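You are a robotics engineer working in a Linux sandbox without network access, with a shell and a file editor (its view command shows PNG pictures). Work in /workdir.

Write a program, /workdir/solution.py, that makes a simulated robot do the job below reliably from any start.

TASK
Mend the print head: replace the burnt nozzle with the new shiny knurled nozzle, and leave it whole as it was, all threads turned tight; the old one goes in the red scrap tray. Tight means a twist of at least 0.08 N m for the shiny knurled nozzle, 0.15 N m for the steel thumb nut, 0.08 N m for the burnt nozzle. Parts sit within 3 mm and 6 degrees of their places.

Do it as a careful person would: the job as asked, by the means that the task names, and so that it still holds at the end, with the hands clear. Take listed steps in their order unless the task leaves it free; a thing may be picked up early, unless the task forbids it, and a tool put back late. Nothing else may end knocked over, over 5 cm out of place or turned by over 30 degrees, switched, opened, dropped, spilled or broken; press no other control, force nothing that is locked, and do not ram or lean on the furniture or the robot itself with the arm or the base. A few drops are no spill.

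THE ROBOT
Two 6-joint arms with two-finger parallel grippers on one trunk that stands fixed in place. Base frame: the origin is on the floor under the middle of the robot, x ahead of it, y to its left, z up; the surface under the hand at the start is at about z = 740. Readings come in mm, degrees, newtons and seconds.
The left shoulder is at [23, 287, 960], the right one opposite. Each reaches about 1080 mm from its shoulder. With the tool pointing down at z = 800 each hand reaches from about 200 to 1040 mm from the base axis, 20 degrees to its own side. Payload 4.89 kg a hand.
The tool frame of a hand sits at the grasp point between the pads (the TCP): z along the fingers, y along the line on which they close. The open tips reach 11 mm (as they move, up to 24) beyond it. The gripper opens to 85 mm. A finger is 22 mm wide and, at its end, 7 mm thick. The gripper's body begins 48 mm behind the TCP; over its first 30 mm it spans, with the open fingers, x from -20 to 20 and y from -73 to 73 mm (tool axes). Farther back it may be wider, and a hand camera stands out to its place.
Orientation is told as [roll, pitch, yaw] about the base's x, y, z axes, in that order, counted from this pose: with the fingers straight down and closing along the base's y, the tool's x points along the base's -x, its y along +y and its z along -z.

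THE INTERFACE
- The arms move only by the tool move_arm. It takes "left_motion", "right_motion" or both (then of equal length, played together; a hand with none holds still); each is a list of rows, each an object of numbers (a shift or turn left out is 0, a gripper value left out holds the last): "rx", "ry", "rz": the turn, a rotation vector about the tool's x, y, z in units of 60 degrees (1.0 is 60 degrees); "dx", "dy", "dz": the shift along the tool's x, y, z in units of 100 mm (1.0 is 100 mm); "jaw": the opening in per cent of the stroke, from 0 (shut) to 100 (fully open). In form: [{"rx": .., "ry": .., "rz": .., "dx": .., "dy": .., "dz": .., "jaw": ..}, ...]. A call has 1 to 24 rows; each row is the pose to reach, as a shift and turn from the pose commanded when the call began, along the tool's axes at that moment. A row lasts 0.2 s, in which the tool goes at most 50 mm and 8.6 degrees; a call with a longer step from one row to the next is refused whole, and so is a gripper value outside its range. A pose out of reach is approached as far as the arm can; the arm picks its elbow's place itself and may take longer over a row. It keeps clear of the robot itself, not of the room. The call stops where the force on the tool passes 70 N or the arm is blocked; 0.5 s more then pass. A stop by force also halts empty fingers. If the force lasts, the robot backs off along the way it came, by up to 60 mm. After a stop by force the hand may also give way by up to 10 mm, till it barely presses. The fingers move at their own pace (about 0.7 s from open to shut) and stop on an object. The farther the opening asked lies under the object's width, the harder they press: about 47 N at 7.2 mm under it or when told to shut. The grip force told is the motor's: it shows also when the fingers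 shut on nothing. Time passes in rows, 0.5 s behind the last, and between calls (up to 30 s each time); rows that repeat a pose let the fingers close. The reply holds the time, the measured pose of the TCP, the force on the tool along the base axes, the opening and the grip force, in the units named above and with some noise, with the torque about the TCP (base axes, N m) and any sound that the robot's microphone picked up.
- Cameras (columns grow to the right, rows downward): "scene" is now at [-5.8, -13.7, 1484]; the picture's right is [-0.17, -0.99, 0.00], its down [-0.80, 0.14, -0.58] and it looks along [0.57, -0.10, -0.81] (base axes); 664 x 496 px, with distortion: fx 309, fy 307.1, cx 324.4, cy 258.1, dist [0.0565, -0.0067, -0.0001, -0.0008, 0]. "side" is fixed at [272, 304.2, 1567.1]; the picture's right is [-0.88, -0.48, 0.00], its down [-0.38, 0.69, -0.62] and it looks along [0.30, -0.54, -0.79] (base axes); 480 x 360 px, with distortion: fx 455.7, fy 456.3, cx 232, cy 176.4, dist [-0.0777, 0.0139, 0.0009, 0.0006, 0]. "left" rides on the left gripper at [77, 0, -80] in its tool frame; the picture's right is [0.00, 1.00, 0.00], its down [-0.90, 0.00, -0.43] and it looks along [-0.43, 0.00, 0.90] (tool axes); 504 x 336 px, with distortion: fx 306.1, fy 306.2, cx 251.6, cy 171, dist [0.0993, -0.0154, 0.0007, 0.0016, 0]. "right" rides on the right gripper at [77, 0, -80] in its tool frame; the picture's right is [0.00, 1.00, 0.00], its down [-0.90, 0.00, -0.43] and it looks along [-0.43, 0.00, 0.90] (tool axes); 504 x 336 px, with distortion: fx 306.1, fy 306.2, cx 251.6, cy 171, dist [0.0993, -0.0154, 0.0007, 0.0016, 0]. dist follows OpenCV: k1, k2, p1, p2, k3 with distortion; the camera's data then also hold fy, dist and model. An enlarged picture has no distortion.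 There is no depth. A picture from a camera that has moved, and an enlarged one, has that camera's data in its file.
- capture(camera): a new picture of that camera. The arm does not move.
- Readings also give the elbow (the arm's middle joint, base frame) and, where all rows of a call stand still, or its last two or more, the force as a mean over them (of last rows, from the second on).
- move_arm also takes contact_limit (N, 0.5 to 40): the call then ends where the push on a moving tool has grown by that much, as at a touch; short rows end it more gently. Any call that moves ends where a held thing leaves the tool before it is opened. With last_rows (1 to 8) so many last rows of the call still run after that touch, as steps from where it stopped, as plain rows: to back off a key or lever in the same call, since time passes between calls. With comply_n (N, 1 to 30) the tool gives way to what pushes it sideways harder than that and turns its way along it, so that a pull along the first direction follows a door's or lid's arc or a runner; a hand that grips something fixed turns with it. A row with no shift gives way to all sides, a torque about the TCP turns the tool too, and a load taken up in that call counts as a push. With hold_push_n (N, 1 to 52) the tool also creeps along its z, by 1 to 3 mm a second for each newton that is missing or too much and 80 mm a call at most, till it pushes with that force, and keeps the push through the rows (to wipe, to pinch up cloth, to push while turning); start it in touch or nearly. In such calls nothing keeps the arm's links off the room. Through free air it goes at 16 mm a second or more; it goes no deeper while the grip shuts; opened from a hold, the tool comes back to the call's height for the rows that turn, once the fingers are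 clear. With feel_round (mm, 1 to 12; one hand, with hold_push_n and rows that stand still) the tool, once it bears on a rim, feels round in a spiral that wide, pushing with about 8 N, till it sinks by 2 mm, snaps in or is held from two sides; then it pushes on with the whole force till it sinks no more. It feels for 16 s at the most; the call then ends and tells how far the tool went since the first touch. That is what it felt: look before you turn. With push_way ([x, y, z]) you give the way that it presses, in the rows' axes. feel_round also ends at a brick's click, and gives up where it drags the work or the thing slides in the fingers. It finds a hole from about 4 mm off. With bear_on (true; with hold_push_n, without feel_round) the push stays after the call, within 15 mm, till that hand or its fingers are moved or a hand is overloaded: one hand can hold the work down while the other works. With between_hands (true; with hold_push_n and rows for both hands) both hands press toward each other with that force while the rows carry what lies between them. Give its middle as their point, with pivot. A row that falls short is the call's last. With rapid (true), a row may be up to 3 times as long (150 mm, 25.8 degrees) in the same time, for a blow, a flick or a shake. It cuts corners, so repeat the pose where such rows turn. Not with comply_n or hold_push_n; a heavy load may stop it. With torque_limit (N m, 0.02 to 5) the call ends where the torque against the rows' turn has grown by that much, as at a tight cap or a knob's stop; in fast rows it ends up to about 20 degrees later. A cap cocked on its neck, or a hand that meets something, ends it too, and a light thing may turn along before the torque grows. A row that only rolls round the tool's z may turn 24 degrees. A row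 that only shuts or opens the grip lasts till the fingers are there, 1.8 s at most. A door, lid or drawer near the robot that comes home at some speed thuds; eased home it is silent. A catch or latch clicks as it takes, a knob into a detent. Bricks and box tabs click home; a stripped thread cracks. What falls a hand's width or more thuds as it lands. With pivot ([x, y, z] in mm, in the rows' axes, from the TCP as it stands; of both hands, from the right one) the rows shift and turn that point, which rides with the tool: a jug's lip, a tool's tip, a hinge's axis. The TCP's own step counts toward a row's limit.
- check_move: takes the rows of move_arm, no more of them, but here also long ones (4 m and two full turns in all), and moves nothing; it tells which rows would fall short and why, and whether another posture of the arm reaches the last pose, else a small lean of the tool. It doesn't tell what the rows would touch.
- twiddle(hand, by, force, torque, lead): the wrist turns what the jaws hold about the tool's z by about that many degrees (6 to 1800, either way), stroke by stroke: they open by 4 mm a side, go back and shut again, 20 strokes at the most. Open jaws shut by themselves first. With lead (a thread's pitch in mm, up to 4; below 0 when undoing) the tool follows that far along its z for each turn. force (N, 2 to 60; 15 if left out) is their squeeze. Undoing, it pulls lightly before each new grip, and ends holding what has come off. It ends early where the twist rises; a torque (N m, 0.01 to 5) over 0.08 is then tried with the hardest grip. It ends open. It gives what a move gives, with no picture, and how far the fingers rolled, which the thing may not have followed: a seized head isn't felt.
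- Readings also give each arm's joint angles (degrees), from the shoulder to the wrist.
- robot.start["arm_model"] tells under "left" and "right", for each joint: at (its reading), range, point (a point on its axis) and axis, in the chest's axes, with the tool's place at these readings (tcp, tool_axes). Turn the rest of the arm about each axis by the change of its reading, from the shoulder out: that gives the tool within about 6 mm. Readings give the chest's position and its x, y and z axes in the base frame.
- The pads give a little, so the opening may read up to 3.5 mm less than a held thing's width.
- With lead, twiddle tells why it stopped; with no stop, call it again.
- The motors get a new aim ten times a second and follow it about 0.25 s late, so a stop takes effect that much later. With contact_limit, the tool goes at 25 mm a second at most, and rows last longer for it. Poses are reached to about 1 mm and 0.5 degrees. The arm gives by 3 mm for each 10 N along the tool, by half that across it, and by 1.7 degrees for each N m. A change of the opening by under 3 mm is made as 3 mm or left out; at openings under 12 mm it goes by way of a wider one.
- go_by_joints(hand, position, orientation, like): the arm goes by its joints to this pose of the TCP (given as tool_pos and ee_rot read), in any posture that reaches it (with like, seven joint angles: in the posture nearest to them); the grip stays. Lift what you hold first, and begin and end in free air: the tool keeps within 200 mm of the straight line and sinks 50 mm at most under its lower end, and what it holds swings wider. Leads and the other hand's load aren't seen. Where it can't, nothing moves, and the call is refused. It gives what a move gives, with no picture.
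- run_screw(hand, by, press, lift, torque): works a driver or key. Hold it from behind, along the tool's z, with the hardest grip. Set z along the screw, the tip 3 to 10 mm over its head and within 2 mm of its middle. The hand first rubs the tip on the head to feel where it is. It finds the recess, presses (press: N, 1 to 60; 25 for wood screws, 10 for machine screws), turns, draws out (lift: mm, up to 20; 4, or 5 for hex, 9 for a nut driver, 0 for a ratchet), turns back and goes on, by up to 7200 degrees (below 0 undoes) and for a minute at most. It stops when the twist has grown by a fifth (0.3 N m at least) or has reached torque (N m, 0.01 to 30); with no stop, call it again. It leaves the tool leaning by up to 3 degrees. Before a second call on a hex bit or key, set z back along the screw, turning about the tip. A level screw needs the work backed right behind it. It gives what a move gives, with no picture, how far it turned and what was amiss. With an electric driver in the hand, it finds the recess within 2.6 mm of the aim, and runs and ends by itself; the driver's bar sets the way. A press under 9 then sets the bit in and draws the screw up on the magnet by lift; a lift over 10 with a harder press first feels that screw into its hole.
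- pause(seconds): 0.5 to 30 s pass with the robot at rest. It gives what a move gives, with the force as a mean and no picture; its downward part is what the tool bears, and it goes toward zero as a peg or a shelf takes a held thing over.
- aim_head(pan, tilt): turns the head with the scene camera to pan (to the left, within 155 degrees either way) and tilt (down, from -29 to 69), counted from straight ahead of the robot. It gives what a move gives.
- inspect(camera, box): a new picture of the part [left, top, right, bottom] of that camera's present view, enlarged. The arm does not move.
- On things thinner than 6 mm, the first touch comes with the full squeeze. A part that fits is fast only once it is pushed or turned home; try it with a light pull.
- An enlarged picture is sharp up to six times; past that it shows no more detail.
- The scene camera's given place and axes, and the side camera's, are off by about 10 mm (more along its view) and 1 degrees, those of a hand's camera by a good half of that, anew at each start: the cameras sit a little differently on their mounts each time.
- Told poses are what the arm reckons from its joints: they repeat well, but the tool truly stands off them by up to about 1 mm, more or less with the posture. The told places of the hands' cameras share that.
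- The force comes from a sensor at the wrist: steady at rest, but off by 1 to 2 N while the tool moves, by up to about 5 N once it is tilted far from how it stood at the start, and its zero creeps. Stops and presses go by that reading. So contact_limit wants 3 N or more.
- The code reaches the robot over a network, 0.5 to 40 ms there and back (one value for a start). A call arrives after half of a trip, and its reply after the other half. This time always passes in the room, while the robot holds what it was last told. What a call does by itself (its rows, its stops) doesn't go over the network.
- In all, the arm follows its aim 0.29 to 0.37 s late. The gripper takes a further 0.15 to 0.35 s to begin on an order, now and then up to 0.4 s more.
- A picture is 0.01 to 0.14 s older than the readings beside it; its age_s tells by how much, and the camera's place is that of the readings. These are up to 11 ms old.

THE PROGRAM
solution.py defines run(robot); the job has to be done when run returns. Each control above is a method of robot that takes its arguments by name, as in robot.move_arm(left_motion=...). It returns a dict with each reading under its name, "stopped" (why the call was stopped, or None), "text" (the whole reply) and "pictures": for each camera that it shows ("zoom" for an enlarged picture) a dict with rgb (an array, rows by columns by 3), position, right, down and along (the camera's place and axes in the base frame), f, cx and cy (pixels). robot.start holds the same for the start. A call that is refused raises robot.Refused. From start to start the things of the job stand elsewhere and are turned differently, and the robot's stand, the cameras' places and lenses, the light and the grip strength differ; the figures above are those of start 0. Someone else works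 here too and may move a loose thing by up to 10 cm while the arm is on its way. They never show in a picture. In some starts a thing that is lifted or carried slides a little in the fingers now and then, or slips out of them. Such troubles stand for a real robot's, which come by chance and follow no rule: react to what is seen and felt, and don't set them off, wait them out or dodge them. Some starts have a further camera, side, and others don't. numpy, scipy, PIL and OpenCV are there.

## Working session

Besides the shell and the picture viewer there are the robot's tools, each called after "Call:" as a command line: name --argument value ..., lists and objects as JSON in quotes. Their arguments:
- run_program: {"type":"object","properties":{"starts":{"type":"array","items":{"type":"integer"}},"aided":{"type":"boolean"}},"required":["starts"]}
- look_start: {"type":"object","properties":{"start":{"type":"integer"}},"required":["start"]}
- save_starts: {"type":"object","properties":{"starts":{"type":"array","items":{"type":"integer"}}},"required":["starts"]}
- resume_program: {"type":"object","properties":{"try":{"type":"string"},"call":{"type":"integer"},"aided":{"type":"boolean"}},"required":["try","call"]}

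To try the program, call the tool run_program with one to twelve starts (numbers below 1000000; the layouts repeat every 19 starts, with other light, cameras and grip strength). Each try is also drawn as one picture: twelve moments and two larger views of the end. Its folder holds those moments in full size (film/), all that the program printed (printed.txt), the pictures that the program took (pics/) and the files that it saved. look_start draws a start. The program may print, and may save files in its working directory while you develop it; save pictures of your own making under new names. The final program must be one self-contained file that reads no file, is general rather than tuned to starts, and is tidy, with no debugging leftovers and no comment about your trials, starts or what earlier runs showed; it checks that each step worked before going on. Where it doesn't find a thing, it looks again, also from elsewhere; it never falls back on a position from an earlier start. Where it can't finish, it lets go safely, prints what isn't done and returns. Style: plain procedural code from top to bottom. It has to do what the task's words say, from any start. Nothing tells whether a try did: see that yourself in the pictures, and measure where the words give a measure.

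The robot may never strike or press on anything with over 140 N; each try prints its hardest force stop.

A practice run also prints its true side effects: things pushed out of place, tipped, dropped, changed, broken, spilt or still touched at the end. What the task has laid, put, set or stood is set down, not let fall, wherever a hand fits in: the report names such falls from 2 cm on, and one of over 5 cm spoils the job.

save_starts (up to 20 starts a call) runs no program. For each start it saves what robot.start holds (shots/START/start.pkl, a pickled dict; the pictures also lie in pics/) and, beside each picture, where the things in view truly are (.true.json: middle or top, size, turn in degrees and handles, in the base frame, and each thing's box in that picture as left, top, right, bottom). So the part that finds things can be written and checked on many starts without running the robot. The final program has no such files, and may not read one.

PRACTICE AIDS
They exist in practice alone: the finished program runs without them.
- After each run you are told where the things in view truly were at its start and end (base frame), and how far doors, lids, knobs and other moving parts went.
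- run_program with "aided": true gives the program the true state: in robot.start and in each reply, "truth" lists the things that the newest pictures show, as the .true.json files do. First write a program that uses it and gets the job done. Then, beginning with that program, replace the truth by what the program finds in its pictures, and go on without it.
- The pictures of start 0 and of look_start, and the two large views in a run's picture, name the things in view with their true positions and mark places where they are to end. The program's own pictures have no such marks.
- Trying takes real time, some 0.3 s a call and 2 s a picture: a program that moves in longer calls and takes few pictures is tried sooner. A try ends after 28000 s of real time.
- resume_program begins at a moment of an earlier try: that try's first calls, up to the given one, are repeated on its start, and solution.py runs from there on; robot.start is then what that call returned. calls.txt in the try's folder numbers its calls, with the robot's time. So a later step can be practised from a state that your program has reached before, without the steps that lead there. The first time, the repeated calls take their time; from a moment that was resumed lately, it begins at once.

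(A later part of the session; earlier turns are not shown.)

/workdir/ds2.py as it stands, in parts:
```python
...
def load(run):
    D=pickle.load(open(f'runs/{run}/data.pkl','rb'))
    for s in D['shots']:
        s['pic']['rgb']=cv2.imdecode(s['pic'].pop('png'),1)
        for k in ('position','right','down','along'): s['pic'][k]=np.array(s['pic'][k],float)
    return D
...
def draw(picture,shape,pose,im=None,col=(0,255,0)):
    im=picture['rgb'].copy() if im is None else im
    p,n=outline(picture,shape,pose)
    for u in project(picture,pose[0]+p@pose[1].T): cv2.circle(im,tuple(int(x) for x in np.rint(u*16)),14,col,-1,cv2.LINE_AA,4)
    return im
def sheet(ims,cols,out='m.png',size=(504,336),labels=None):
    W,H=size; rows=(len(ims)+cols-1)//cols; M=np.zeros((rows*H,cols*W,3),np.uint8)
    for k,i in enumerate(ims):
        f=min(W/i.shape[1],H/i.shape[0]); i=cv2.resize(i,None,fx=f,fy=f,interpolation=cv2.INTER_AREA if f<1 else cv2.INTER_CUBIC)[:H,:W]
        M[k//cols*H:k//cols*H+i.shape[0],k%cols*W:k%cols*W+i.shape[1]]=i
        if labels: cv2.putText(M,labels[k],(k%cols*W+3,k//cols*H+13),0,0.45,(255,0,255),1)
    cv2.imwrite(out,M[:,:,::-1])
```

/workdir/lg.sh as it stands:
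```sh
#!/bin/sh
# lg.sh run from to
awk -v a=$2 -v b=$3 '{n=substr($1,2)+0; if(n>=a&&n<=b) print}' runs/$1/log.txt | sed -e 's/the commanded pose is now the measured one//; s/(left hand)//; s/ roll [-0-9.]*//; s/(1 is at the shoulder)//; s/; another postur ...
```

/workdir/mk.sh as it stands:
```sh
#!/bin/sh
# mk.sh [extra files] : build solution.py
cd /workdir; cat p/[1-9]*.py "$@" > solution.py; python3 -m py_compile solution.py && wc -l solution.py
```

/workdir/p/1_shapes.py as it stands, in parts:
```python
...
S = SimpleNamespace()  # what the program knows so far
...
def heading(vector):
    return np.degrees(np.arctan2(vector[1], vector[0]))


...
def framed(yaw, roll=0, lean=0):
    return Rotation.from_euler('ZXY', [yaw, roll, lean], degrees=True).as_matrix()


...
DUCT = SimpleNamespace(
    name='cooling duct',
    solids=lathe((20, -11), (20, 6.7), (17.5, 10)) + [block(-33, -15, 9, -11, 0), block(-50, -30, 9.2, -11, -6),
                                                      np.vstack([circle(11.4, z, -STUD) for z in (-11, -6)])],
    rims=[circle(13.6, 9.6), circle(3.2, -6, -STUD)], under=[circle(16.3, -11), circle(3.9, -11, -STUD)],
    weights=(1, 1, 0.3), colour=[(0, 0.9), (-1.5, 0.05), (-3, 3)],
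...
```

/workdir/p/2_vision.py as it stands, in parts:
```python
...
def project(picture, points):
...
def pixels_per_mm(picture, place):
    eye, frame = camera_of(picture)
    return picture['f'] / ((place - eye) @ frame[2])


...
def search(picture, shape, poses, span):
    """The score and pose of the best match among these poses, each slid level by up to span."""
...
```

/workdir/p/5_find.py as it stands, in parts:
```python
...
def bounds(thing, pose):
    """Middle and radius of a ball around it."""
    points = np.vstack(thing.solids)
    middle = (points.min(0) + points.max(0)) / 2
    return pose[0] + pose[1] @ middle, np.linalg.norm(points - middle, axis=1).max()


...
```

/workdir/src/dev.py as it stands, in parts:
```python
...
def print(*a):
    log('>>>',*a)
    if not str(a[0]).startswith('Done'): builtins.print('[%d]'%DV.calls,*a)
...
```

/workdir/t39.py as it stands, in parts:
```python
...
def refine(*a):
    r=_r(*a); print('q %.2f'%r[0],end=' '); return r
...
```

```bash
cd /workdir && cat p/7_job.py; ./mk.sh src/dev.py
```

```text
# ---------------------------------------------------------------- the steps of the job

def on_head(pose):
    return pose[0][2] > S.table + 50


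def take_off(part):
    """Take a part off the head and set it on the table."""
    if not S.failures or on_head(locate(part)):
        take(part)
        set_aside()
        if on_head(locate(part)):
            raise Trouble(f'the {part.name} is still on the head')


def in_tray(pose):
    place, frame = TRAY.pose
    return (np.abs((pose[0] - place) @ frame) < [38, 33, 20]).all()


def scrap(part):
    """Put a part in the scrap tray, unless it is seen to lie there."""
    if S.failures or not on_head(part.pose):
        locate(part)
    locate(TRAY)
    if in_tray(part.pose):
        return
    take(part)
    travel(TRAY.pose[0], S.angles[0])
    if not still_there(TRAY):
        locate(TRAY)
    check_hold()
    floor, lean = TRAY.pose[0] - 8 * UP, landing_lean(part, S.held[1])
    points = obstacles(heights(part), floor)
    options = [landing(part, floor, (yaw, 0, lean + more), points) for more in (0, -30, 30) for yaw in range(0, 360, 15)]
    set_down([(score - abs(angles[2] - lean), hand, angles) for score, hand, angles, _ in options])
    if not in_tray(locate(part)):
        raise Trouble(f'the {part.name} is not in the tray')


def fetch(part):
    """Take a part in a grip that will do to put it on the head, turning or moving it on the table as needed."""
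    for _ in range(4):
        take(part)
        if fits(part, S.held[1]):
            return
        set_aside()
        locate(part)
    raise Trouble(f'no good grip on the {part.name} was found')


def lower_onto_seat(part):
    """Line the held part up over its seat, lower it till it rests there and let go of it."""
    seat, seat_frame = seat_of(part)
    lean = 90 * (tilt_of(S.held[1]) > 45)
    yaw = heading(seat_frame[:, 0]) if part in (DUCT, NUT) else middle_yaw(seat) + 85 * (lean > 0)
    travel(seat + 70 * (lean > 0) * way(yaw), yaw)
    if lean:
        check_hold()
        move(S.aim, S.angles + [0, 0, lean])
    above = seat + (part.rise + 8) * UP - framed(*S.angles) @ S.held[0]
    move(np.r_[above[:2], S.aim[2]])
    move(above)
    for nudge in (0, 1, -1):
        if not (check_hold() and fits(part, S.held[1])):
            raise Trouble(f'the {part.name} has slid in the fingers')
        angles = S.angles * [1, 0, 0] + [0, 0, -pitch_of(S.held[1]) if part in (NEW, DUCT) else 0]
        if part is DUCT:
            angles[0] = near(yaw + nudge - heading(S.held[1][:, 0]), angles[0])
        home = seat - framed(*angles) @ S.held[0]
        move(home + (part.rise + 4) * UP, angles)
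        move(home - 3 * UP, step=2, contact_limit=15 if part is SOCK else 5)
        if tcp()[2] - home[2] > part.loose and part.tight:
            down = (-UP @ hand_frame() @ TOOL).tolist()
            act('move_arm', left_motion=[{}] * 3, hold_push_n=8, feel_round=4, push_way=down)
            take_bearings()
        if tcp()[2] - home[2] <= part.loose:
            return release()
        move(home + (part.rise + 8) * UP, step=5)
    raise Trouble(f'the {part.name} does not go onto its seat')


def tighten(part):
    """Screw a part down, then prove its twist with the wrist's sensor."""
    reach_for_seated(part)
    if not any(twist(by=1800, force=15, lead=1, torque=1.5 * part.tight) for _ in range(5)):
        raise Trouble(f'the {part.name} does not draw tight')
    move(seat_of(part)[0] - hold_from_above(part), (S.angles[0], 0, 0), step=2)
    close_on(part)
    slack, twists = S.now['left_moment'][2], [0]
    while max(twists) < 1.5 * part.tight and len(twists) < 9:
        move(S.aim, S.angles - [3, 0, 0])
        twists.append(S.now['left_moment'][2] - slack)
    jaws(part.opening)
    if max(twists) < 1.2 * part.tight:
        raise Trouble(f'the {part.name} bore only {max(twists):.2f} N m')


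def press_sock():
    """Press the sock home with the finger tips on either side of the nozzle's tip."""
    home = seat_of(SOCK)[0] + (13.3 + tip_reach(10)) * UP
    travel(home, S.angles[0], jaw=10)
    move(np.r_[home[:2], SOCK.pose[0][2] + 13.3 + tip_reach(10) + 6])
    move(home - 15 * UP, step=1, contact_limit=38)
    if 'snap' not in S.now['text']:
        act('move_arm', left_motion=[{}] * 8, hold_push_n=50)
        take_bearings()
    move(home + 20 * UP, jaw=20)


def at_home(part, pose):
    seat, frame = seat_of(part)
    aligned = part is not DUCT or abs(near(heading(pose[1][:, 0]) - heading(frame[:, 0]), 0)) < 4
    upright = part.tight or tilt_of(pose[1]) < 5
    return on_seat(part, pose) and aligned and upright and abs(pose[0][2] - seat[2]) < 2.2


def put_on(part):
    """Put a part on the head and make it fast."""
    if not at_home(part, locate(part)):
        fetch(part)
        lower_onto_seat(part)
    if part.tight:
        tighten(part)
    if part is SOCK:
        press_sock()
    part.pose = seat_of(part)
    if not at_home(part, locate(part)):
        raise Trouble(f'the {part.name} does not sit home')


def fallen_pose(part):
    """Where a part that has slipped out most likely is: back on its seat, or on the table under the hand."""
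    place = tcp() + hand_frame() @ S.held[0]
    if apart(place, seat_of(part)[0]) < 10:
        return seat_of(part)
    roll, lean, level = part.rests[0]
    return np.r_[place[:2], S.table + level], framed(0, roll, lean)


def let_go():
    """Set down whatever is in the hand, and rise clear with open jaws. Tells whether that worked."""
    for _ in range(4):
        try:
            if S.part and holding():
                set_aside()
            elif S.part:
                S.part.pose = fallen_pose(S.part)
                S.part = S.held = None
            jaws(min(jaw_width() + 10, 85))
            travel(S.aim, S.angles[0], 220)
            return True
        except (Trouble, S.robot.Refused) as trouble:
            print(f'While letting go: {trouble}.')
    return False


def park_right_arm():
    frame = Rotation.from_euler('xyz', S.now['right_ee_rot'], degrees=True).as_matrix() @ TOOL
    shift = (np.array([400., -560., 1100.]) - S.now['right_tool_pos']) @ frame / 100
    act('move_arm', right_motion=[dict(zip(('dx', 'dy', 'dz'), (shift * i / 20).tolist())) for i in range(1, 21)])


def get_ready(robot):
    """Forget all, note how the hand's camera is mounted, and put the right arm out of the way."""
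    vars(S).update(robot=robot, now=robot.start, table=740., mount_error=np.zeros(6), first_bare=None,
                   part=None, held=None, tried=[], failures=0, aim=np.zeros(3), angles=np.zeros(3))
    for thing in PARTS + [TRAY, HEAD]:
        thing.pose = None
    take_bearings()
    S.camera = act('capture', camera='left')['pictures']['left']
    S.mount = {key: np.array(S.camera[key]) @ hand_frame() for key in ('right', 'down', 'along')}
    S.mount['position'] = (S.camera['position'] - tcp()) @ hand_frame()
    park_right_arm()


def run(robot):
    get_ready(robot)
    steps = [('find and measure the head', measure_head),
             ('take off the thumb nut', take_off, NUT),
             ('take off the cooling duct', take_off, DUCT),
             ('take off the silicone sock', take_off, SOCK),
             ('put the burnt nozzle in the scrap tray', scrap, OLD),
             ('screw in the new nozzle', put_on, NEW),
             ('press on the silicone sock', put_on, SOCK),
             ('put on the cooling duct', put_on, DUCT),
             ('screw on the thumb nut', put_on, NUT),
             ('see that the burnt nozzle lies in the scrap tray', scrap, OLD)]
    while steps and S.failures < 8:
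        words, step, *part = steps[0]
        try:
            step(*part)
        except (Trouble, robot.Refused) as trouble:
            print(f'Could not {words}: {trouble}.')
            S.failures += 1
            if not let_go():
                break
        else:
            print(f'Done: {words}.')
            steps, S.failures = steps[1:], 0
    let_go()
    if steps:
        print('Not done: ' + '; '.join(words for words, *_ in steps) + '.')
1384 solution.py
```

Call:
run_program --starts '[57,59,60,61,62,64,65,66]' --aided true

```text
start 57: the program ran to its end; ended at 1273 s after 389 calls; force stops 0; side effects: none; picture: runs/039_start57/film.png
truly, at the start (base frame, mm): cooling duct middle [565.0, -60.0, 824.0], turned -90.0 degrees; silicone sock middle [565.0, -37.0, 831.0], turned -90.0 degrees; steel thumb nut middle [565.0, -91.0, 826.0], turned -90.0 degrees; burnt nozzle middle [565.0, -37.0, 831.0], turned -90.0 degrees; red scrap tray top [463.0, -44.0, 744.0], turned 38.0 degrees; gearbox base middle [605.0, -476.0, 769.0], turned -90.0 degrees; hand crank middle [490.0, -377.0, 757.0], turned -94.0 degrees; sun gear middle [492.0, -280.0, 776.0], turned -90.0 degrees; ring gear middle [610.0, -290.0, 746.0], turned -90.0 degrees; planet gear middle [423.0, -395.0, 751.0], turned -68.0 degrees; planet gear middle [423.0, -320.0, 751.0], turned -79.0 degrees; shaft cap middle [490.0, -550.0, 747.0], turned 90.0 degrees; gearbox leaflet middle [829.0, -565.0, 873.0], turned -90.0 degrees; planet gear middle [423.0, -245.0, 751.0], turned -90.0 degrees; brass thumb nut middle [495.0, -615.0, 748.0], turned 90.0 degrees; skate bearing middle [420.0, -579.0, 755.0], turned -90.0 degrees
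truly, at the end (base frame, mm): cooling duct middle [565.0, -59.0, 824.0], turned -90.0 degrees; shiny knurled nozzle middle [565.0, -37.0, 831.0], turned 94.0 degrees; silicone sock middle [565.0, -37.0, 831.0], turned -120.0 degrees; steel thumb nut middle [565.0, -91.0, 826.0], turned 110.0 degrees; burnt nozzle middle [462.0, -43.0, 760.0], turned 77.0 degrees; red scrap tray top [463.0, -44.0, 744.0], turned 38.0 degrees; scrap tray middle [463.0, -44.0, 752.0], turned 38.0 degrees; nozzle stand middle [450.0, -145.0, 752.0], turned -90.0 degrees; planet gear middle [423.0, -245.0, 751.0], turned -90.0 degrees; sun gear middle [492.0, -280.0, 776.0], turned -90.0 degrees; skate bearing middle [420.0, -579.0, 755.0], turned -90.0 degrees; planet gear middle [423.0, -320.0, 751.0], turned -79.0 degrees; skate bearing middle [420.0, -633.0, 755.0], turned -90.0 degrees; ring gear middle [610.0, -290.0, 746.0], turned -90.0 degrees; shaft cap middle [490.0, -550.0, 747.0], turned 90.0 degrees; brass thumb nut middle [495.0, -615.0, 748.0], turned 90.0 degrees

start 59: the program ran to its end; ended at 1244 s after 363 calls; force stops 0; side effects: none; picture: runs/039_start59/film.png
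truly, at the start (base frame, mm): cooling duct middle [665.0, -10.0, 824.0], turned -90.0 degrees; shiny knurled nozzle middle [757.0, -95.0, 747.0], turned -66.0 degrees; silicone sock middle [665.0, 13.0, 831.0], turned -90.0 degrees; steel thumb nut middle [665.0, -41.0, 826.0], turned -90.0 degrees; burnt nozzle middle [665.0, 13.0, 831.0], turned -90.0 degrees; red scrap tray top [548.0, 43.0, 744.0], turned -95.0 degrees; sun gear middle [592.0, -230.0, 776.0], turned -90.0 degrees; planet gear middle [523.0, -195.0, 751.0], turned -90.0 degrees; scrap tray middle [548.0, 43.0, 752.0], turned -95.0 degrees; planet gear middle [523.0, -270.0, 751.0], turned -79.0 degrees; nozzle stand middle [550.0, -95.0, 752.0], turned -90.0 degrees; hand crank middle [590.0, -327.0, 757.0], turned -94.0 degrees; planet gear middle [523.0, -345.0, 751.0], turned -68.0 degrees; ring gear middle [710.0, -240.0, 746.0], turned -90.0 degrees; gearbox base middle [705.0, -426.0, 769.0], turned -90.0 degrees; print head leaflet middle [929.0, -65.0, 873.0], turned -90.0 degrees
truly, at the end (base frame, mm): cooling duct middle [666.0, -9.0, 824.0], turned -90.0 degrees; shiny knurled nozzle middle [665.0, 13.0, 831.0], turned 62.0 degrees; silicone sock middle [665.0, 13.0, 831.0], turned 143.0 degrees; steel thumb nut middle [665.0, -41.0, 826.0], turned 33.0 degrees; burnt nozzle middle [547.0, 43.0, 761.0], turned 71.0 degrees; red scrap tray top [548.0, 43.0, 744.0], turned -95.0 degrees; scrap tray middle [548.0, 43.0, 752.0], turned -95.0 degrees; nozzle stand middle [550.0, -95.0, 752.0], turned -90.0 degrees; planet gear middle [523.0, -195.0, 751.0], turned -90.0 degrees; sun gear middle [592.0, -230.0, 776.0], turned -90.0 degrees; skate bearing middle [520.0, -583.0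, 755.0], turned -90.0 degrees; skate bearing middle [520.0, -529.0, 755.0], turned -90.0 degrees; planet gear middle [523.0, -270.0, 751.0], turned -79.0 degrees; bearing stand middle [520.0, -610.0, 748.0], turned -90.0 degrees; ring gear middle [710.0, -240.0, 746.0], turned -90.0 degrees; brass thumb nut middle [595.0, -565.0, 748.0], turned 90.0 degrees
[219] Could not press on the silicone sock: the silicone sock is no longer where it was.

start 60: the program ran to its end; ended at 1156 s after 334 calls; force stops 0; side effects: none; picture: runs/039_start60/film.png
truly, at the start (base frame, mm): cooling duct middle [615.0, -10.0, 824.0], turned -90.0 degrees; shiny knurled nozzle middle [567.0, -96.0, 747.0], turned 179.0 degrees; silicone sock middle [615.0, 13.0, 831.0], turned -90.0 degrees; steel thumb nut middle [615.0, -41.0, 826.0], turned -90.0 degrees; red scrap tray top [632.0, 106.0, 744.0], turned -90.0 degrees; gearbox base middle [655.0, -426.0, 769.0], turned -90.0 degrees; hand crank middle [540.0, -327.0, 757.0], turned -94.0 degrees; sun gear middle [542.0, -230.0, 776.0], turned -90.0 degrees; ring gear middle [660.0, -240.0, 746.0], turned -90.0 degrees; planet gear middle [473.0, -345.0, 751.0], turned -68.0 degrees; planet gear middle [473.0, -270.0, 751.0], turned -79.0 degrees; shaft cap middle [540.0, -500.0, 747.0], turned 90.0 degrees; gearbox leaflet middle [879.0, -515.0, 873.0], turned -90.0 degrees; planet gear middle [473.0, -195.0, 751.0], turned -90.0 degrees; scrap tray middle [632.0, 106.0, 752.0], turned -90.0 degrees; brass thumb nut middle [545.0, -565.0, 748.0], turned 90.0 degrees
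truly, at the end (base frame, mm): cooling duct middle [615.0, -10.0, 824.0], turned -90.0 degrees; shiny knurled nozzle middle [615.0, 13.0, 831.0], turned 56.0 degrees; silicone sock middle [615.0, 13.0, 831.0], turned -92.0 degrees; steel thumb nut middle [615.0, -41.0, 826.0], turned 14.0 degrees; burnt nozzle middle [633.0, 106.0, 761.0], turned -19.0 degrees; red scrap tray top [632.0, 106.0, 744.0], turned -90.0 degrees; scrap tray middle [632.0, 106.0, 752.0], turned -90.0 degrees; print head leaflet middle [866.0, -75.0, 873.0], turned -92.0 degrees; nozzle stand middle [500.0, -95.0, 752.0], turned -90.0 degrees; skate bearing middle [470.0, -583.0, 755.0], turned -90.0 degrees; skate bearing middle [470.0, -529.0, 755.0], turned -90.0 degrees; bearing stand middle [470.0, -610.0, 748.0], turned -90.0 degrees; brass thumb nut middle [545.0, -565.0, 748.0], turned 90.0 degrees; shaft cap middle [540.0, -500.0, 747.0], turned 90.0 degrees; brass thumb nut middle [545.0, -625.0, 748.0], turned 90.0 degrees; sun gear middle [542.0, -230.0, 776.0], turned -90.0 degrees

start 61: the program ran to its end; ended at 1203 s after 343 calls; force stops 0; side effects: none; picture: runs/039_start61/film.png
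truly, at the start (base frame, mm): cooling duct middle [615.0, 40.0, 824.0], turned -90.0 degrees; shiny knurled nozzle middle [621.0, -64.0, 747.0], turned -143.0 degrees; silicone sock middle [615.0, 63.0, 831.0], turned -90.0 degrees; steel thumb nut middle [615.0, 9.0, 826.0], turned -90.0 degrees; burnt nozzle middle [615.0, 63.0, 831.0], turned -90.0 degrees; red scrap tray top [513.0, 79.0, 744.0], turned 113.0 degrees; sun gear middle [542.0, -180.0, 776.0], turned -90.0 degrees; planet gear middle [473.0, -220.0, 751.0], turned -79.0 degrees; planet gear middle [473.0, -145.0, 751.0], turned -90.0 degrees; hand crank middle [540.0, -277.0, 757.0], turned -94.0 degrees; planet gear middle [473.0, -295.0, 751.0], turned -68.0 degrees; ring gear middle [660.0, -190.0, 746.0], turned -90.0 degrees; nozzle stand middle [500.0, -45.0, 752.0], turned -90.0 degrees; scrap tray middle [513.0, 79.0, 752.0], turned 113.0 degrees; gearbox base middle [655.0, -376.0, 769.0], turned -90.0 degrees; shaft cap middle [540.0, -450.0, 747.0], turned 90.0 degrees
truly, at the end (base frame, mm): cooling duct middle [615.0, 41.0, 824.0], turned -91.0 degrees; shiny knurled nozzle middle [615.0, 63.0, 831.0], turned 70.0 degrees; silicone sock middle [615.0, 63.0, 831.0], turned -125.0 degrees; steel thumb nut middle [615.0, 9.0, 826.0], turned -41.0 degrees; burnt nozzle middle [514.0, 79.0, 761.0], turned -23.0 degrees; red scrap tray top [513.0, 79.0, 744.0], turned 113.0 degrees; scrap tray middle [513.0, 79.0, 752.0], turned 113.0 degrees; nozzle stand middle [500.0, -45.0, 752.0], turned -90.0 degrees; planet gear middle [473.0, -145.0, 751.0], turned -90.0 degrees; sun gear middle [542.0, -180.0, 776.0], turned -90.0 degrees; skate bearing middle [470.0, -533.0, 755.0],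 turned -90.0 degrees; skate bearing middle [470.0, -479.0, 755.0], turned -90.0 degrees; bearing stand middle [470.0, -560.0, 748.0], turned -90.0 degrees; planet gear middle [473.0, -220.0, 751.0], turned -79.0 degrees; ring gear middle [660.0, -190.0, 746.0], turned -90.0 degrees; brass thumb nut middle [545.0, -575.0, 748.0], turned 90.0 degrees

start 62: the program ran to its end; ended at 1373 s after 410 calls; force stops 0; side effects: none; picture: runs/039_start62/film.png
truly, at the start (base frame, mm): cooling duct middle [515.0, 141.0, 824.0], turned -90.0 degrees; shiny knurled nozzle middle [645.0, 116.0, 747.0], turned -91.0 degrees; silicone sock middle [515.0, 163.0, 831.0], turned -90.0 degrees; steel thumb nut middle [515.0, 109.0, 826.0], turned -90.0 degrees; burnt nozzle middle [515.0, 163.0, 831.0], turned -90.0 degrees; red scrap tray top [424.0, 208.0, 744.0], turned -15.0 degrees; sun gear middle [442.0, -80.0, 776.0], turned -90.0 degrees; ring gear middle [560.0, -90.0, 746.0], turned -90.0 degrees; hand crank middle [440.0, -177.0, 757.0], turned -94.0 degrees; print head leaflet middle [776.0, 78.0, 873.0], turned -91.0 degrees; planet gear middle [373.0, -120.0, 751.0], turned -79.0 degrees; planet gear middle [373.0, -45.0, 751.0], turned -90.0 degrees; gearbox base middle [555.0, -276.0, 769.0], turned -90.0 degrees; scrap tray middle [424.0, 208.0, 752.0], turned -15.0 degrees; planet gear middle [373.0, -195.0, 751.0], turned -68.0 degrees; nozzle stand middle [400.0, 55.0, 752.0], turned -90.0 degrees
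truly, at the end (base frame, mm): cooling duct middle [515.0, 141.0, 824.0], turned -90.0 degrees; shiny knurled nozzle middle [515.0, 163.0, 831.0], turned 73.0 degrees; silicone sock middle [515.0, 163.0, 831.0], turned -180.0 degrees; steel thumb nut middle [515.0, 109.0, 826.0], turned -11.0 degrees; burnt nozzle middle [425.0, 208.0, 760.0], turned 29.0 degrees; red scrap tray top [424.0, 208.0, 744.0], turned -15.0 degrees; scrap tray middle [424.0, 208.0, 752.0], turned -15.0 degrees; nozzle stand middle [400.0, 55.0, 752.0], turned -90.0 degrees; planet gear middle [373.0, -45.0, 751.0], turned -90.0 degrees; sun gear middle [442.0, -80.0, 776.0], turned -90.0 degrees; brass thumb nut middle [445.0, -475.0, 748.0], turned 90.0 degrees; skate bearing middle [370.0, -433.0, 755.0], turned -90.0 degrees; bearing stand middle [370.0, -460.0, 748.0], turned -90.0 degrees; brass thumb nut middle [445.0, -415.0, 748.0], turned 90.0 degrees; skate bearing middle [370.0, -379.0, 755.0], turned -90.0 degrees; ring gear middle [560.0, -90.0, 746.0], turned -90.0 degrees
[298] Could not put on the cooling duct: stopped in row 2 (left hand): the held thing left the tool; the commanded pose is now the measured one.
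[334] Could not put on the cooling duct: the cooling duct does not sit home.
[344] Could not put on the cooling duct: the cooling duct does not sit home.

start 64: the program ran to its end; ended at 1322 s after 389 calls; force stops 0; side effects: none; picture: runs/039_start64/film.png
truly, at the start (base frame, mm): cooling duct middle [615.0, -60.0, 824.0], turned -90.0 degrees; shiny knurled nozzle middle [671.0, -171.0, 747.0], turned -101.0 degrees; silicone sock middle [615.0, -37.0, 831.0], turned -90.0 degrees; steel thumb nut middle [615.0, -91.0, 826.0], turned -90.0 degrees; burnt nozzle middle [615.0, -37.0, 831.0], turned -90.0 degrees; red scrap tray top [712.0, -43.0, 744.0], turned -103.0 degrees; gearbox base middle [655.0, -476.0, 769.0], turned -90.0 degrees; gearbox leaflet middle [879.0, -565.0, 873.0], turned -90.0 degrees; hand crank middle [540.0, -377.0, 757.0], turned -94.0 degrees; shaft cap middle [540.0, -550.0, 747.0], turned 90.0 degrees; ring gear middle [660.0, -290.0, 746.0], turned -90.0 degrees; sun gear middle [542.0, -280.0, 776.0], turned -90.0 degrees; planet gear middle [473.0, -395.0, 751.0], turned -68.0 degrees; brass thumb nut middle [545.0, -615.0, 748.0], turned 90.0 degrees; three-armed cover middle [659.0, -677.0, 751.0], turned -82.0 degrees; skate bearing middle [470.0, -579.0, 755.0], turned -90.0 degrees
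truly, at the end (base frame, mm): cooling duct middle [616.0, -59.0, 824.0], turned -90.0 degrees; shiny knurled nozzle middle [615.0, -37.0, 831.0], turned 6.0 degrees; silicone sock middle [615.0, -37.0, 831.0], turned -91.0 degrees; steel thumb nut middle [615.0, -91.0, 826.0], turned 22.0 degrees; burnt nozzle middle [713.0, -43.0, 761.0], turned -105.0 degrees; red scrap tray top [712.0, -43.0, 744.0], turned -103.0 degrees; scrap tray middle [712.0, -43.0, 752.0], turned -103.0 degrees; print head leaflet middle [884.0, -117.0, 873.0], turned -90.0 degrees; nozzle stand middle [500.0, -145.0, 752.0], turned -90.0 degrees; ring gear middle [660.0, -290.0, 746.0], turned -90.0 degrees; sun gear middle [542.0, -280.0, 776.0], turned -90.0 degrees; skate bearing middle [470.0, -579.0, 755.0], turned -90.0 degrees; skate bearing middle [470.0, -633.0, 755.0], turned -90.0 degrees; planet gear middle [473.0, -245.0, 751.0], turned -90.0 degrees; bearing stand middle [470.0, -660.0, 748.0], turned -90.0 degrees; shaft cap middle [540.0, -550.0, 747.0], turned 90.0 degrees
[174] Could not screw in the new nozzle: the new nozzle is no longer where it was.

start 65: the program ran to its end; ended at 1258 s after 367 calls; force stops 0; side effects: none; picture: runs/039_start65/film.png
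truly, at the start (base frame, mm): cooling duct middle [565.0, 90.0, 824.0], turned -90.0 degrees; shiny knurled nozzle middle [637.0, 8.0, 747.0], turned 108.0 degrees; silicone sock middle [565.0, 113.0, 831.0], turned -90.0 degrees; steel thumb nut middle [565.0, 59.0, 826.0], turned -90.0 degrees; burnt nozzle middle [565.0, 113.0, 831.0], turned -90.0 degrees; red scrap tray top [476.0, 119.0, 744.0], turned 174.0 degrees; sun gear middle [492.0, -130.0, 776.0], turned -90.0 degrees; ring gear middle [610.0, -140.0, 746.0], turned -90.0 degrees; hand crank middle [490.0, -227.0, 757.0], turned -94.0 degrees; planet gear middle [423.0, -170.0, 751.0], turned -79.0 degrees; planet gear middle [423.0, -95.0, 751.0], turned -90.0 degrees; planet gear middle [423.0, -245.0, 751.0], turned -68.0 degrees; nozzle stand middle [450.0, 5.0, 752.0], turned -90.0 degrees; gearbox base middle [605.0, -326.0, 769.0], turned -90.0 degrees; scrap tray middle [476.0, 119.0, 752.0], turned 174.0 degrees; print head leaflet middle [827.0, 25.0, 873.0], turned -88.0 degrees
truly, at the end (base frame, mm): cooling duct middle [565.0, 91.0, 824.0], turned -90.0 degrees; shiny knurled nozzle middle [565.0, 113.0, 831.0], turned 69.0 degrees; silicone sock middle [565.0, 113.0, 831.0], turned -123.0 degrees; steel thumb nut middle [565.0, 59.0, 826.0], turned -135.0 degrees; burnt nozzle middle [476.0, 119.0, 761.0], turned -105.0 degrees; red scrap tray top [476.0, 119.0, 744.0], turned 174.0 degrees; scrap tray middle [476.0, 119.0, 752.0], turned 174.0 degrees; nozzle stand middle [450.0, 5.0, 752.0], turned -90.0 degrees; planet gear middle [423.0, -95.0, 751.0], turned -90.0 degrees; sun gear middle [492.0, -130.0, 776.0], turned -90.0 degrees; skate bearing middle [420.0, -483.0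, 755.0], turned -90.0 degrees; bearing stand middle [420.0, -510.0, 748.0], turned -90.0 degrees; ring gear middle [610.0, -140.0, 746.0], turned -90.0 degrees; planet gear middle [423.0, -170.0, 751.0], turned -79.0 degrees; brass thumb nut middle [495.0, -525.0, 748.0], turned 90.0 degrees; skate bearing middle [420.0, -429.0, 755.0], turned -90.0 degrees
[285] Could not put on the cooling duct: the cooling duct does not sit home.

start 66: the program ran to its end; ended at 1328 s after 400 calls; force stops 0; side effects: none; picture: runs/039_start66/film.png
truly, at the start (base frame, mm): cooling duct middle [465.0, 40.0, 824.0], turned -90.0 degrees; shiny knurled nozzle middle [408.0, -47.0, 747.0], turned -177.0 degrees; silicone sock middle [465.0, 63.0, 831.0], turned -90.0 degrees; steel thumb nut middle [465.0, 9.0, 826.0], turned -90.0 degrees; burnt nozzle middle [465.0, 63.0, 831.0], turned -90.0 degrees; red scrap tray top [341.0, 75.0, 744.0], turned -90.0 degrees; ring gear middle [510.0, -190.0, 746.0], turned -90.0 degrees; sun gear middle [392.0, -180.0, 776.0], turned -90.0 degrees; print head leaflet middle [730.0, -24.0, 873.0], turned -86.0 degrees; hand crank middle [390.0, -277.0, 757.0], turned -94.0 degrees; gearbox base middle [505.0, -376.0, 769.0], turned -90.0 degrees; planet gear middle [323.0, -220.0, 751.0], turned -79.0 degrees; planet gear middle [323.0, -145.0, 751.0], turned -90.0 degrees; planet gear middle [323.0, -295.0, 751.0], turned -68.0 degrees; nozzle stand middle [350.0, -45.0, 752.0], turned -90.0 degrees; gearbox leaflet middle [729.0, -465.0, 873.0], turned -90.0 degrees
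truly, at the end (base frame, mm): cooling duct middle [465.0, 41.0, 824.0], turned -90.0 degrees; shiny knurled nozzle middle [465.0, 63.0, 831.0], turned 7.0 degrees; silicone sock middle [465.0, 63.0, 831.0], turned -120.0 degrees; steel thumb nut middle [465.0, 9.0, 826.0], turned -122.0 degrees; burnt nozzle middle [340.0, 74.0, 761.0], turned -27.0 degrees; red scrap tray top [341.0, 75.0, 744.0], turned -90.0 degrees; scrap tray middle [341.0, 75.0, 752.0], turned -90.0 degrees; nozzle stand middle [350.0, -45.0, 752.0], turned -90.0 degrees; planet gear middle [323.0, -145.0, 751.0], turned -90.0 degrees; sun gear middle [392.0, -180.0, 776.0], turned -90.0 degrees; brass thumb nut middle [395.0, -575.0, 748.0], turned 90.0 degrees; brass thumb nut middle [395.0, -515.0, 748.0], turned 90.0 degrees; skate bearing middle [320.0, -533.0, 755.0], turned -90.0 degrees; skate bearing middle [320.0, -479.0, 755.0], turned -90.0 degrees; planet gear middle [323.0, -220.0, 751.0], turned -79.0 degrees; bearing stand middle [320.0, -560.0, 748.0], turned -90.0 degrees
[327] Could not screw on the thumb nut: the thumb nut is no longer where it was.
```

```bash
cd /workdir && ./lg.sh 039_start65 255 320 260; echo ======; ./lg.sh 039_start62 280 372 260
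```

```text
[257 903] examine:duct [82. 49. 0.] -> [81.84 72.3 11.58] tilt 0.9 az -104 yaw 90.1 q[0.48 0.31] err [-0.07 -0.57 1.34] tt 0
[258 903] first_in_reach score 14.3 hand [81.84 72.3 28.68] angles [90.07 0. 0. ] [-0. -0. -17.1] pitch -0.9 yaw 0.0 gap 17.4
[263 919] still_there:duct True q[0.55] err [0.34 -0.61 1.34] tt 0
[268 928] pick_up:duct [-0.02 0. -16.82] pitch -0.9 yaw 0.0 w 39.9 q[] err [-0.65 0.19 1.27] tt 0
[275 935] check_hold True [-0.02 0. -16.82] pitch -1.4 yaw 0.1 w 39.9 gf 51 q[0.60 0.60] err [-0.07 0.17 0.28] tt 0
[277 941] move_arm stopped in row 20 : touch F [0.9, -1.0, 0.7] M 0.01 w 39.9 z 843.6
[277 941] release duct low 75.1 at [0.4 -0.09 1.19]
[285 955] examine:duct [-0. -23. 74.] -> [-0.1 -0.74 87.29] tilt 1.9 az 71 yaw 91.3 q[0.43 0.31] err [0.46 -0.61 4.1 ] tt 0
[285 955] >>> Could not put on the duct: the duct does not sit home.
[291 969] examine:duct [0. -23. 76.] -> [0.08 -0.6 87.37] tilt 1.0 az 7 yaw 90.1 q[0.45 0.31] err [0.17 -0.47 3.52] tt 0
[303 988] check_hold True [0. 0.12 -19.6 ] pitch -1.6 yaw -0.1 w 39.9 gf 53 q[0.61 0.61] err [0.22 -0.08 0.17] tt 0
[305 994] move_arm stopped in row 21 : touch F [0.8, -1.0, 0.2] M 0.01 w 39.9 z 845.5
[305 994] release duct low 74.3 at [-0.12 0.33 0.31]
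[313 1008] examine:duct [-0. -23. 74.] -> [-0.04 0.19 86.15] tilt 0.7 az 32 yaw 90.1 q[0.49 0.27] err [0.06 -0.68 2.4 ] tt 0
[313 1008] >>> Done: put on the duct.
[318 1022] examine:nut [89. -34. -1.] -> [89.54 -33.69 8.6 ] tilt 2.7 az 167 yaw 13.1 q[0.59 0.40 0.28] err [0.68 0.12 0.7 ] tt 0
[319 1022] first_in_reach score 14.6 hand [89.54 -33.69 26.49] angles [-60. 0. 0.] [-0. -0. -17.89] pitch -1.8 yaw 73.1 gap 9.7
======
[284 963] examine:sock [0. 0. 78.] -> [0.05 -0.17 90.64] tilt 0.1 az 165 yaw 8.6 q[0.77 0.37] err [-0.32 -0.08 0.49] tt 0
[284 963] >>> Done: press on the sock.
[288 974] examine:duct [100. 83. -0.] -> [88. 62.74 12.29] tilt 0.9 az 14 yaw -120.1 q[0.46 0.27] err [-0.98 -0.54 1.72] tt 0
[289 974] first_in_reach score 11.9 hand [88. 62.74 29.39] angles [-120.15 0. 0. ] [-0. -0. -17.1] pitch -0.7 yaw 0.0 gap 7.9
[293 986] still_there:duct True q[0.57] err [-0.6 0.13 1.72] tt 0
[298 995] move_arm stopped in row 2 : the held thing left the tool; F [-1.5, -0.6, -1.7] M 0.02 w 0.0 z 804.0
[298 995] >>> Could not put on the duct: stopped in row 2 : the held thing left the tool; .
[306 1009] examine:duct [66. 63. 0.] -> [88.61 57.79 12.6 ] tilt 0.8 az -3 yaw -117.2 q[0.51 0.27 0.16] err [-0.39 0.08 2.17] tt 0
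[307 1009] first_in_reach score 13.9 hand [88.61 57.79 29.7 ] angles [-117.18 0. 0. ] [-0. -0. -17.1] pitch -0.3 yaw 0.0 gap 12.7
[311 1021] still_there:duct True q[0.59] err [-0.05 0.27 2.17] tt 0
[316 1030] pick_up:duct [0.08 -0. -16.7 ] pitch -0.3 yaw 0.0 w 40.0 q[] err [0.29 -0.01 1.27] tt 0
[324 1043] check_hold True [0.08 0. -16.7 ] pitch -1.3 yaw 0.2 w 40.0 gf 54 q[0.54 0.54] err [-0.57 0.46 1.53] tt 0
[326 1050] move_arm stopped in row 21 : touch F [-0.6, -1.3, -0.7] M 0.04 w 40.0 z 843.9
[326 1050] release duct low 75.7 at [0.03 -0.27 2. ]
[334 1065] examine:duct [-0. -23. 74.] -> [-0.32 -0.29 87.41] tilt 1.4 az 57 yaw 91.5 q[0.45 0.31] err [-0.11 -0.9 3.57] tt 0
[334 1065] >>> Could not put on the duct: the duct does not sit home.
[340 1078] examine:duct [0. -23. 76.] -> [-0.26 -0.12 86.93] tilt 1.1 az -41 yaw 90.3 q[0.46 0.28] err [-0.52 -0.72 2.34] tt 0
[344 1090] examine:duct [-0. -23. 74.] -> [-0.34 -0.3 87.46] tilt 0.8 az 17 yaw 91.0 q[0.45 0.32] err [-0.33 -0.91 3.26] tt 0
[344 1090] >>> Could not put on the duct: the duct does not sit home.
[350 1104] examine:duct [0. -23. 76.] -> [-0.33 -0.16 86.74] tilt 1.1 az -29 yaw 90.5 q[0.49 0.28] err [-0.52 -0.76 2.22] tt 0
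[354 1116] examine:duct [-0. -23. 74.] -> [-0.27 -0.22 87.05] tilt 1.4 az 82 yaw 91.3 q[0.44 0.29] err [-0.15 -0.83 3.3 ] tt 0
[354 1116] >>> Done: put on the duct.
[359 1130] examine:nut [28. 98. -0.] -> [27.88 97.72 9.07] tilt 3.6 az -109 yaw -4.5 q[0.55 0.29 0.28] err [-0.46 -0.1 0.77] tt 0
[360 1130] first_in_reach score 15.6 hand [27.88 97.72 26.96] angles [-100. 0. 0.] [-0. -0. -17.89] pitch 3.6 yaw 95.5 gap 26.0
[364 1139] still_there:nut True q[0.48] err [-0.05 -0.15 0.77] tt 0
[369 1147] pick_up:nut [0.48 -0. -17.33] pitch 3.6 yaw 95.5 w 22.0 q[] err [0.25 -0.1 0.37] tt 0
```

```bash
cd /workdir && for n in "cooling duct" "thumb nut" "silicone sock" "new nozzle"; do echo $n; grep -h "put_on.*\|examine:$n" runs/03[89]_*/log.txt runs/02[4-9]_*/log.txt | grep "examine:$n" | python3 -c "
import sys,re,numpy as np
Z=[]
for l in sys.stdin:
    m=re.search(r'-> \[([^\]]*)\] tilt (\S+)',l)
    if m:
        p=np.array(m.group(1).split(),float)
        if p[2]>60: Z.append([*p,float(m.group(2))])
Z=np.array(Z); print(len(Z)); print(np.sort(Z[:,2]).round(1)); print('tilt',np.sort(Z[:,3])[-8:])
"; done; cat vs.py | head -40
```

```text
cooling duct
30
[84.6 85.  85.3 85.7 85.8 85.9 86.  86.  86.  86.2 86.2 86.2 86.2 86.3
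 86.3 86.4 86.4 86.4 86.5 86.5 86.6 86.7 86.9 86.9 87.  87.2 87.3 87.4
 87.4 87.5]
tilt [1.4 1.5 1.5 1.6 1.7 1.9 2.2 2.5]
thumb nut
24
[87.6 87.7 87.7 87.8 87.9 88.  88.  88.  88.  88.  88.1 88.1 88.1 88.1
 88.2 88.2 88.2 88.2 88.2 88.3 88.4 88.4 88.4 88.4]
tilt [2.9 2.9 3.  3.  3.  3.1 3.3 3.8]
silicone sock
24
[89.9 89.9 90.  90.  90.1 90.2 90.2 90.2 90.3 90.3 90.3 90.3 90.4 90.4
 90.4 90.4 90.4 90.5 90.5 90.5 90.6 90.6 90.7 90.7]
tilt [0.2 0.2 0.2 0.2 0.2 0.2 0.2 0.2]
new nozzle
25
[94.1 94.1 94.1 94.2 94.3 94.3 94.5 94.5 94.5 94.5 94.6 94.6 94.6 94.7
 94.7 94.7 94.7 94.8 94.8 94.8 94.9 95.  95.  95.  95.1]
tilt [5.3 5.5 5.8 6.1 6.1 6.2 6.4 6.5]
# vs.py run:call ... : show the shots at these calls with the best fit drawn
from ds2 import *
ims=[];lab=[];C={}
NM={t.name:t for t in PARTS+[TRAY]}
for a in sys.argv[1:]:
    run,call=a.split(':'); D=C.get(run) or C.setdefault(run,load(run))
    s=[s for s in D['shots'] if s['call']<=int(call)][-1]
    S.mount_error=s['err']; pic=s['pic']; im=pic['rgb'].copy()
    # the told place is used by the program
    if 'mount' not in vars(S):
        s0=D['shots'][0]; S.mount={k:s0['pic'][k]@s0['R'] for k in('right','down','along')}; S.mount['position']=(s0['pic']['position']-s0['tcp'])@s0['R']
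    pic={**pic,**{k:s['R']@v for k,v in S.mount.items()}}; pic['position']=pic['position']+s['tcp']
    t=''
    if s['fits'] and 'check_hold' not in s['tag']:
        n,q,p=max(s['fits'],key=lambda f:f[1]); im=draw(pic,NM[n],p,im); t='%s %.2f'%(n,q)
    ims.append(im); lab.append('%s %d %s'%(run[-7:],s['call'],t))
sheet(ims,min(4,len(ims)),size=(450,300) if len(ims)>3 else (600,400),labels=lab)
```

```bash
cd /workdir && python3 vs.py 039_start65:282 039_start65:285 039_start62:331 039_start62:334 2>&1 | tail; ./lg.sh 039_start65 276 286 200 | head -3
```

```text
[277 941] move_arm stopped in row 20 : touch F [0.9, -1.0, 0.7] M 0.01 w 39.9 z 843.6
[277 941] release duct low 75.1 at [0.4 -0.09 1.19]
[285 955] examine:duct [-0. -23. 74.] -> [-0.1 -0.74 87.29] tilt 1.9 az 71 yaw 91.3 q[0.43 0.31] err [0.46 -0.61 4.1 ] tt 0
```

View /workdir/m.png

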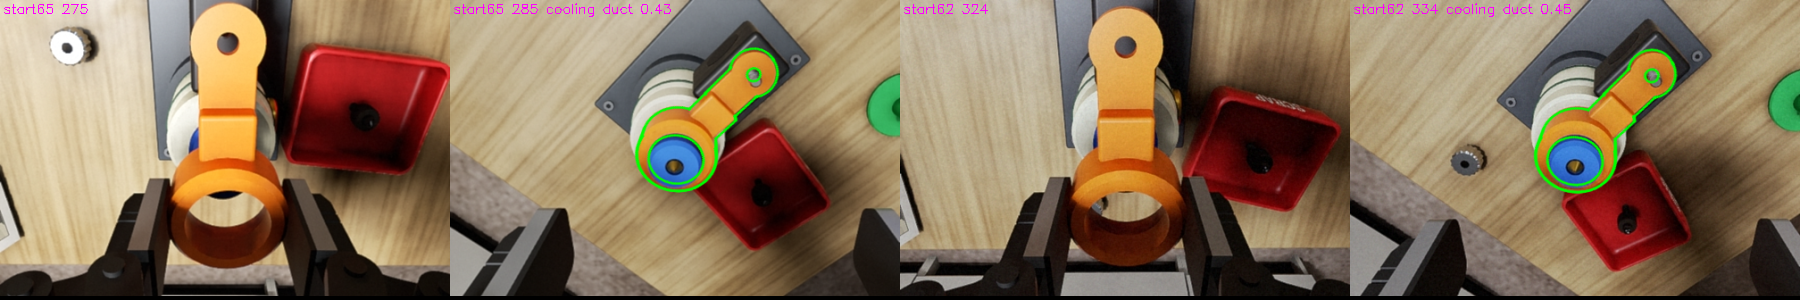

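```bash
cd /workdir && cat ds2.py; ls -t t3*.py | head -3; cat t39.py; cat t38.py; cat ed.py
```

```text
import sys,time,glob,pickle,warnings
exec(''.join(open(f).read() for f in sorted(glob.glob('/workdir/p/[1-9]*.py'))))
np.set_printoptions(precision=2,suppress=True,linewidth=170)
S.mount_error=np.zeros(6); S.table=740.
def load(run):
    D=pickle.load(open(f'runs/{run}/data.pkl','rb'))
    for s in D['shots']:
        s['pic']['rgb']=cv2.imdecode(s['pic'].pop('png'),1)
        for k in ('position','right','down','along'): s['pic'][k]=np.array(s['pic'][k],float)
    return D
RUNS=['016_start%d'%s for s in (0,3,13,14,15,16,17)]+['015_start%d'%s for s in (3,7,10)]
CAL=pickle.load(open('cal1.pkl','rb'))
TN={'steel thumb nut':NUT,'cooling duct':DUCT,'silicone sock':SOCK,'burnt nozzle':OLD,'shiny knurled nozzle':NEW}
def draw(picture,shape,pose,im=None,col=(0,255,0)):
    im=picture['rgb'].copy() if im is None else im
    p,n=outline(picture,shape,pose)
    for u in project(picture,pose[0]+p@pose[1].T): cv2.circle(im,tuple(int(x) for x in np.rint(u*16)),14,col,-1,cv2.LINE_AA,4)
    return im
def sheet(ims,cols,out='m.png',size=(504,336),labels=None):
    W,H=size; rows=(len(ims)+cols-1)//cols; M=np.zeros((rows*H,cols*W,3),np.uint8)
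    for k,i in enumerate(ims):
        f=min(W/i.shape[1],H/i.shape[0]); i=cv2.resize(i,None,fx=f,fy=f,interpolation=cv2.INTER_AREA if f<1 else cv2.INTER_CUBIC)[:H,:W]
        M[k//cols*H:k//cols*H+i.shape[0],k%cols*W:k%cols*W+i.shape[1]]=i
        if labels: cv2.putText(M,labels[k],(k%cols*W+3,k//cols*H+13),0,0.45,(255,0,255),1)
    cv2.imwrite(out,M[:,:,::-1])
t39.py
t38.py
t37.py
exec(open("ds2.py").read())
DATA=pickle.load(open('tray.pkl','rb')); travel=lambda *a,**k:None; S.angles=np.zeros(3); S.held=None
_r=refine
def refine(*a):
    r=_r(*a); print('q %.2f'%r[0],end=' '); return r
for d in DATA:
    S.mount_error=d['err']; HEAD.pose=d['head']; S.table=HEAD.pose[0][2]; S.table_tone=d['tone']; t=d['truth']
    it=iter(d['pics']); close_up=lambda *a:next(it)
    p=examine(TRAY,np.r_[t['centre'][:2],S.table]+[8,-8,0])
    print(d['run'],None if p is None else (p[0]-t['centre'],round(tilt_of(p[1]),1)))
exec(open("ds2.py").read())
DATA=pickle.load(open('tray.pkl','rb'))[::2]+pickle.load(open('tray.pkl','rb'))[1:2]
from multiprocessing import Pool
def ev(par):
    bx,tz,ix=par
    TRAY.solids=[np.vstack([rounded(bx,bx-5,bx-34,-12),rounded(42.5,37.5,8.5,tz)])]; TRAY.rims=[rounded(ix,ix-5,ix-34,12)]
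    qs=[];es=[]
    for d in DATA:
        S.mount_error=d['err']; t=d['truth']; pose=(np.r_[t['centre'][:2],d['head'][0][2]+12],framed(t['yaw']))
        q,p=refine(d['pics'],TRAY,pose,[2,2,0,0,0,6]); qs.append(q); es.append(apart(p[0],pose[0]))
    return par,np.mean(qs).round(3),np.min(qs).round(3),np.max(es).round(2)
with Pool(2) as P:
    for r in P.map(ev,[(36,11,39.7),(38,11,39.7),(41,11,39.7),(41.5,11,39.7),(41,11.4,39.7),(41,10.6,39.7)]): print(r)
def sub(p,a,b):
    s=open(p).read(); assert s.count(a)==1,(p,a,s.count(a)); open(p,'w').write(s.replace(a,b))
def between(p,a,b,new):
    s=open(p).read(); i=s.index(a); j=s.index(b,i) if b else len(s); open(p,'w').write(s[:i]+new+s[j:])
P1,P2,P3,P4,P5,P6,P7='p/1_shapes.py p/2_vision.py p/3_arm.py p/4_map.py p/5_find.py p/6_hands.py p/7_job.py'.split(); DEV='src/dev.py'
```

```bash
cd /workdir && nproc && cat > t40.py <<'E'
exec(open("ds2.py").read())
import os
DATA=[]
for run in sorted(os.listdir('runs')):
    if run[:3] not in('038','039') or not os.path.exists(f'runs/{run}/data.pkl'): continue
    D=load(run); sh=D['shots']
    for a,b in zip(sh,sh[1:]):
        if a['tag'].endswith('examine:cooling duct') and b['tag'].endswith('examine:cooling duct') and b['fits'] and not a['fits']:
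            n,q,p=max(b['fits'],key=lambda f:f[1])
            if q<0.3: continue
            s0=sh[0]; mount={k:s0['pic'][k]@s0['R'] for k in('right','down','along')}; mount['position']=(s0['pic']['position']-s0['tcp'])@s0['R']
            pics=[]
            for s in(a,b):
                pic={**s['pic'],**{k:s['R']@v for k,v in mount.items()}}; pic['position']=pic['position']+s['tcp']; pics.append(pic)
            DATA.append(dict(run=run,pics=pics,pose=p,err=b['err'],head=b['head'],truth=b['truth'].get('cooling duct'),q=q))
print(len(DATA)); pickle.dump(DATA,open('duct.pkl','wb'))
print(DATA[0]['truth'])
ims=[]
for d in DATA[:3]+DATA[-3:]:
    S.mount_error=d['err']; p=d['pose']; z=d['head'][0][2]+(85 if p[0][2]>790 else 11)
    q,r=refine(d['pics'],DUCT,(np.r_[p[0][:2],z],framed(heading(p[1][:,0]))),[2,2,0,0,0,3])
    pic=d['pics'][1]; im=draw(pic,DUCT,r); c=project(pic,bounds(DUCT,r)[0]); h=int(50*pixels_per_mm(pic,r[0]))
    ims.append(np.pad(im,((h,h),(h,h),(0,0)))[int(c[1]):int(c[1])+2*h,int(c[0]):int(c[0])+2*h])
sheet(ims,3,size=(560,560))
E
timeout 500 python3 t40.py
```

```text
2
79
{'name': 'cooling duct', 'centre': [632.0, 39.0, 750.0], 'size': [85.0, 40.0, 21.0], 'yaw': -59.0, 'tilt': 0, 'foot_top_z': [740.0, 761.0]}
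```

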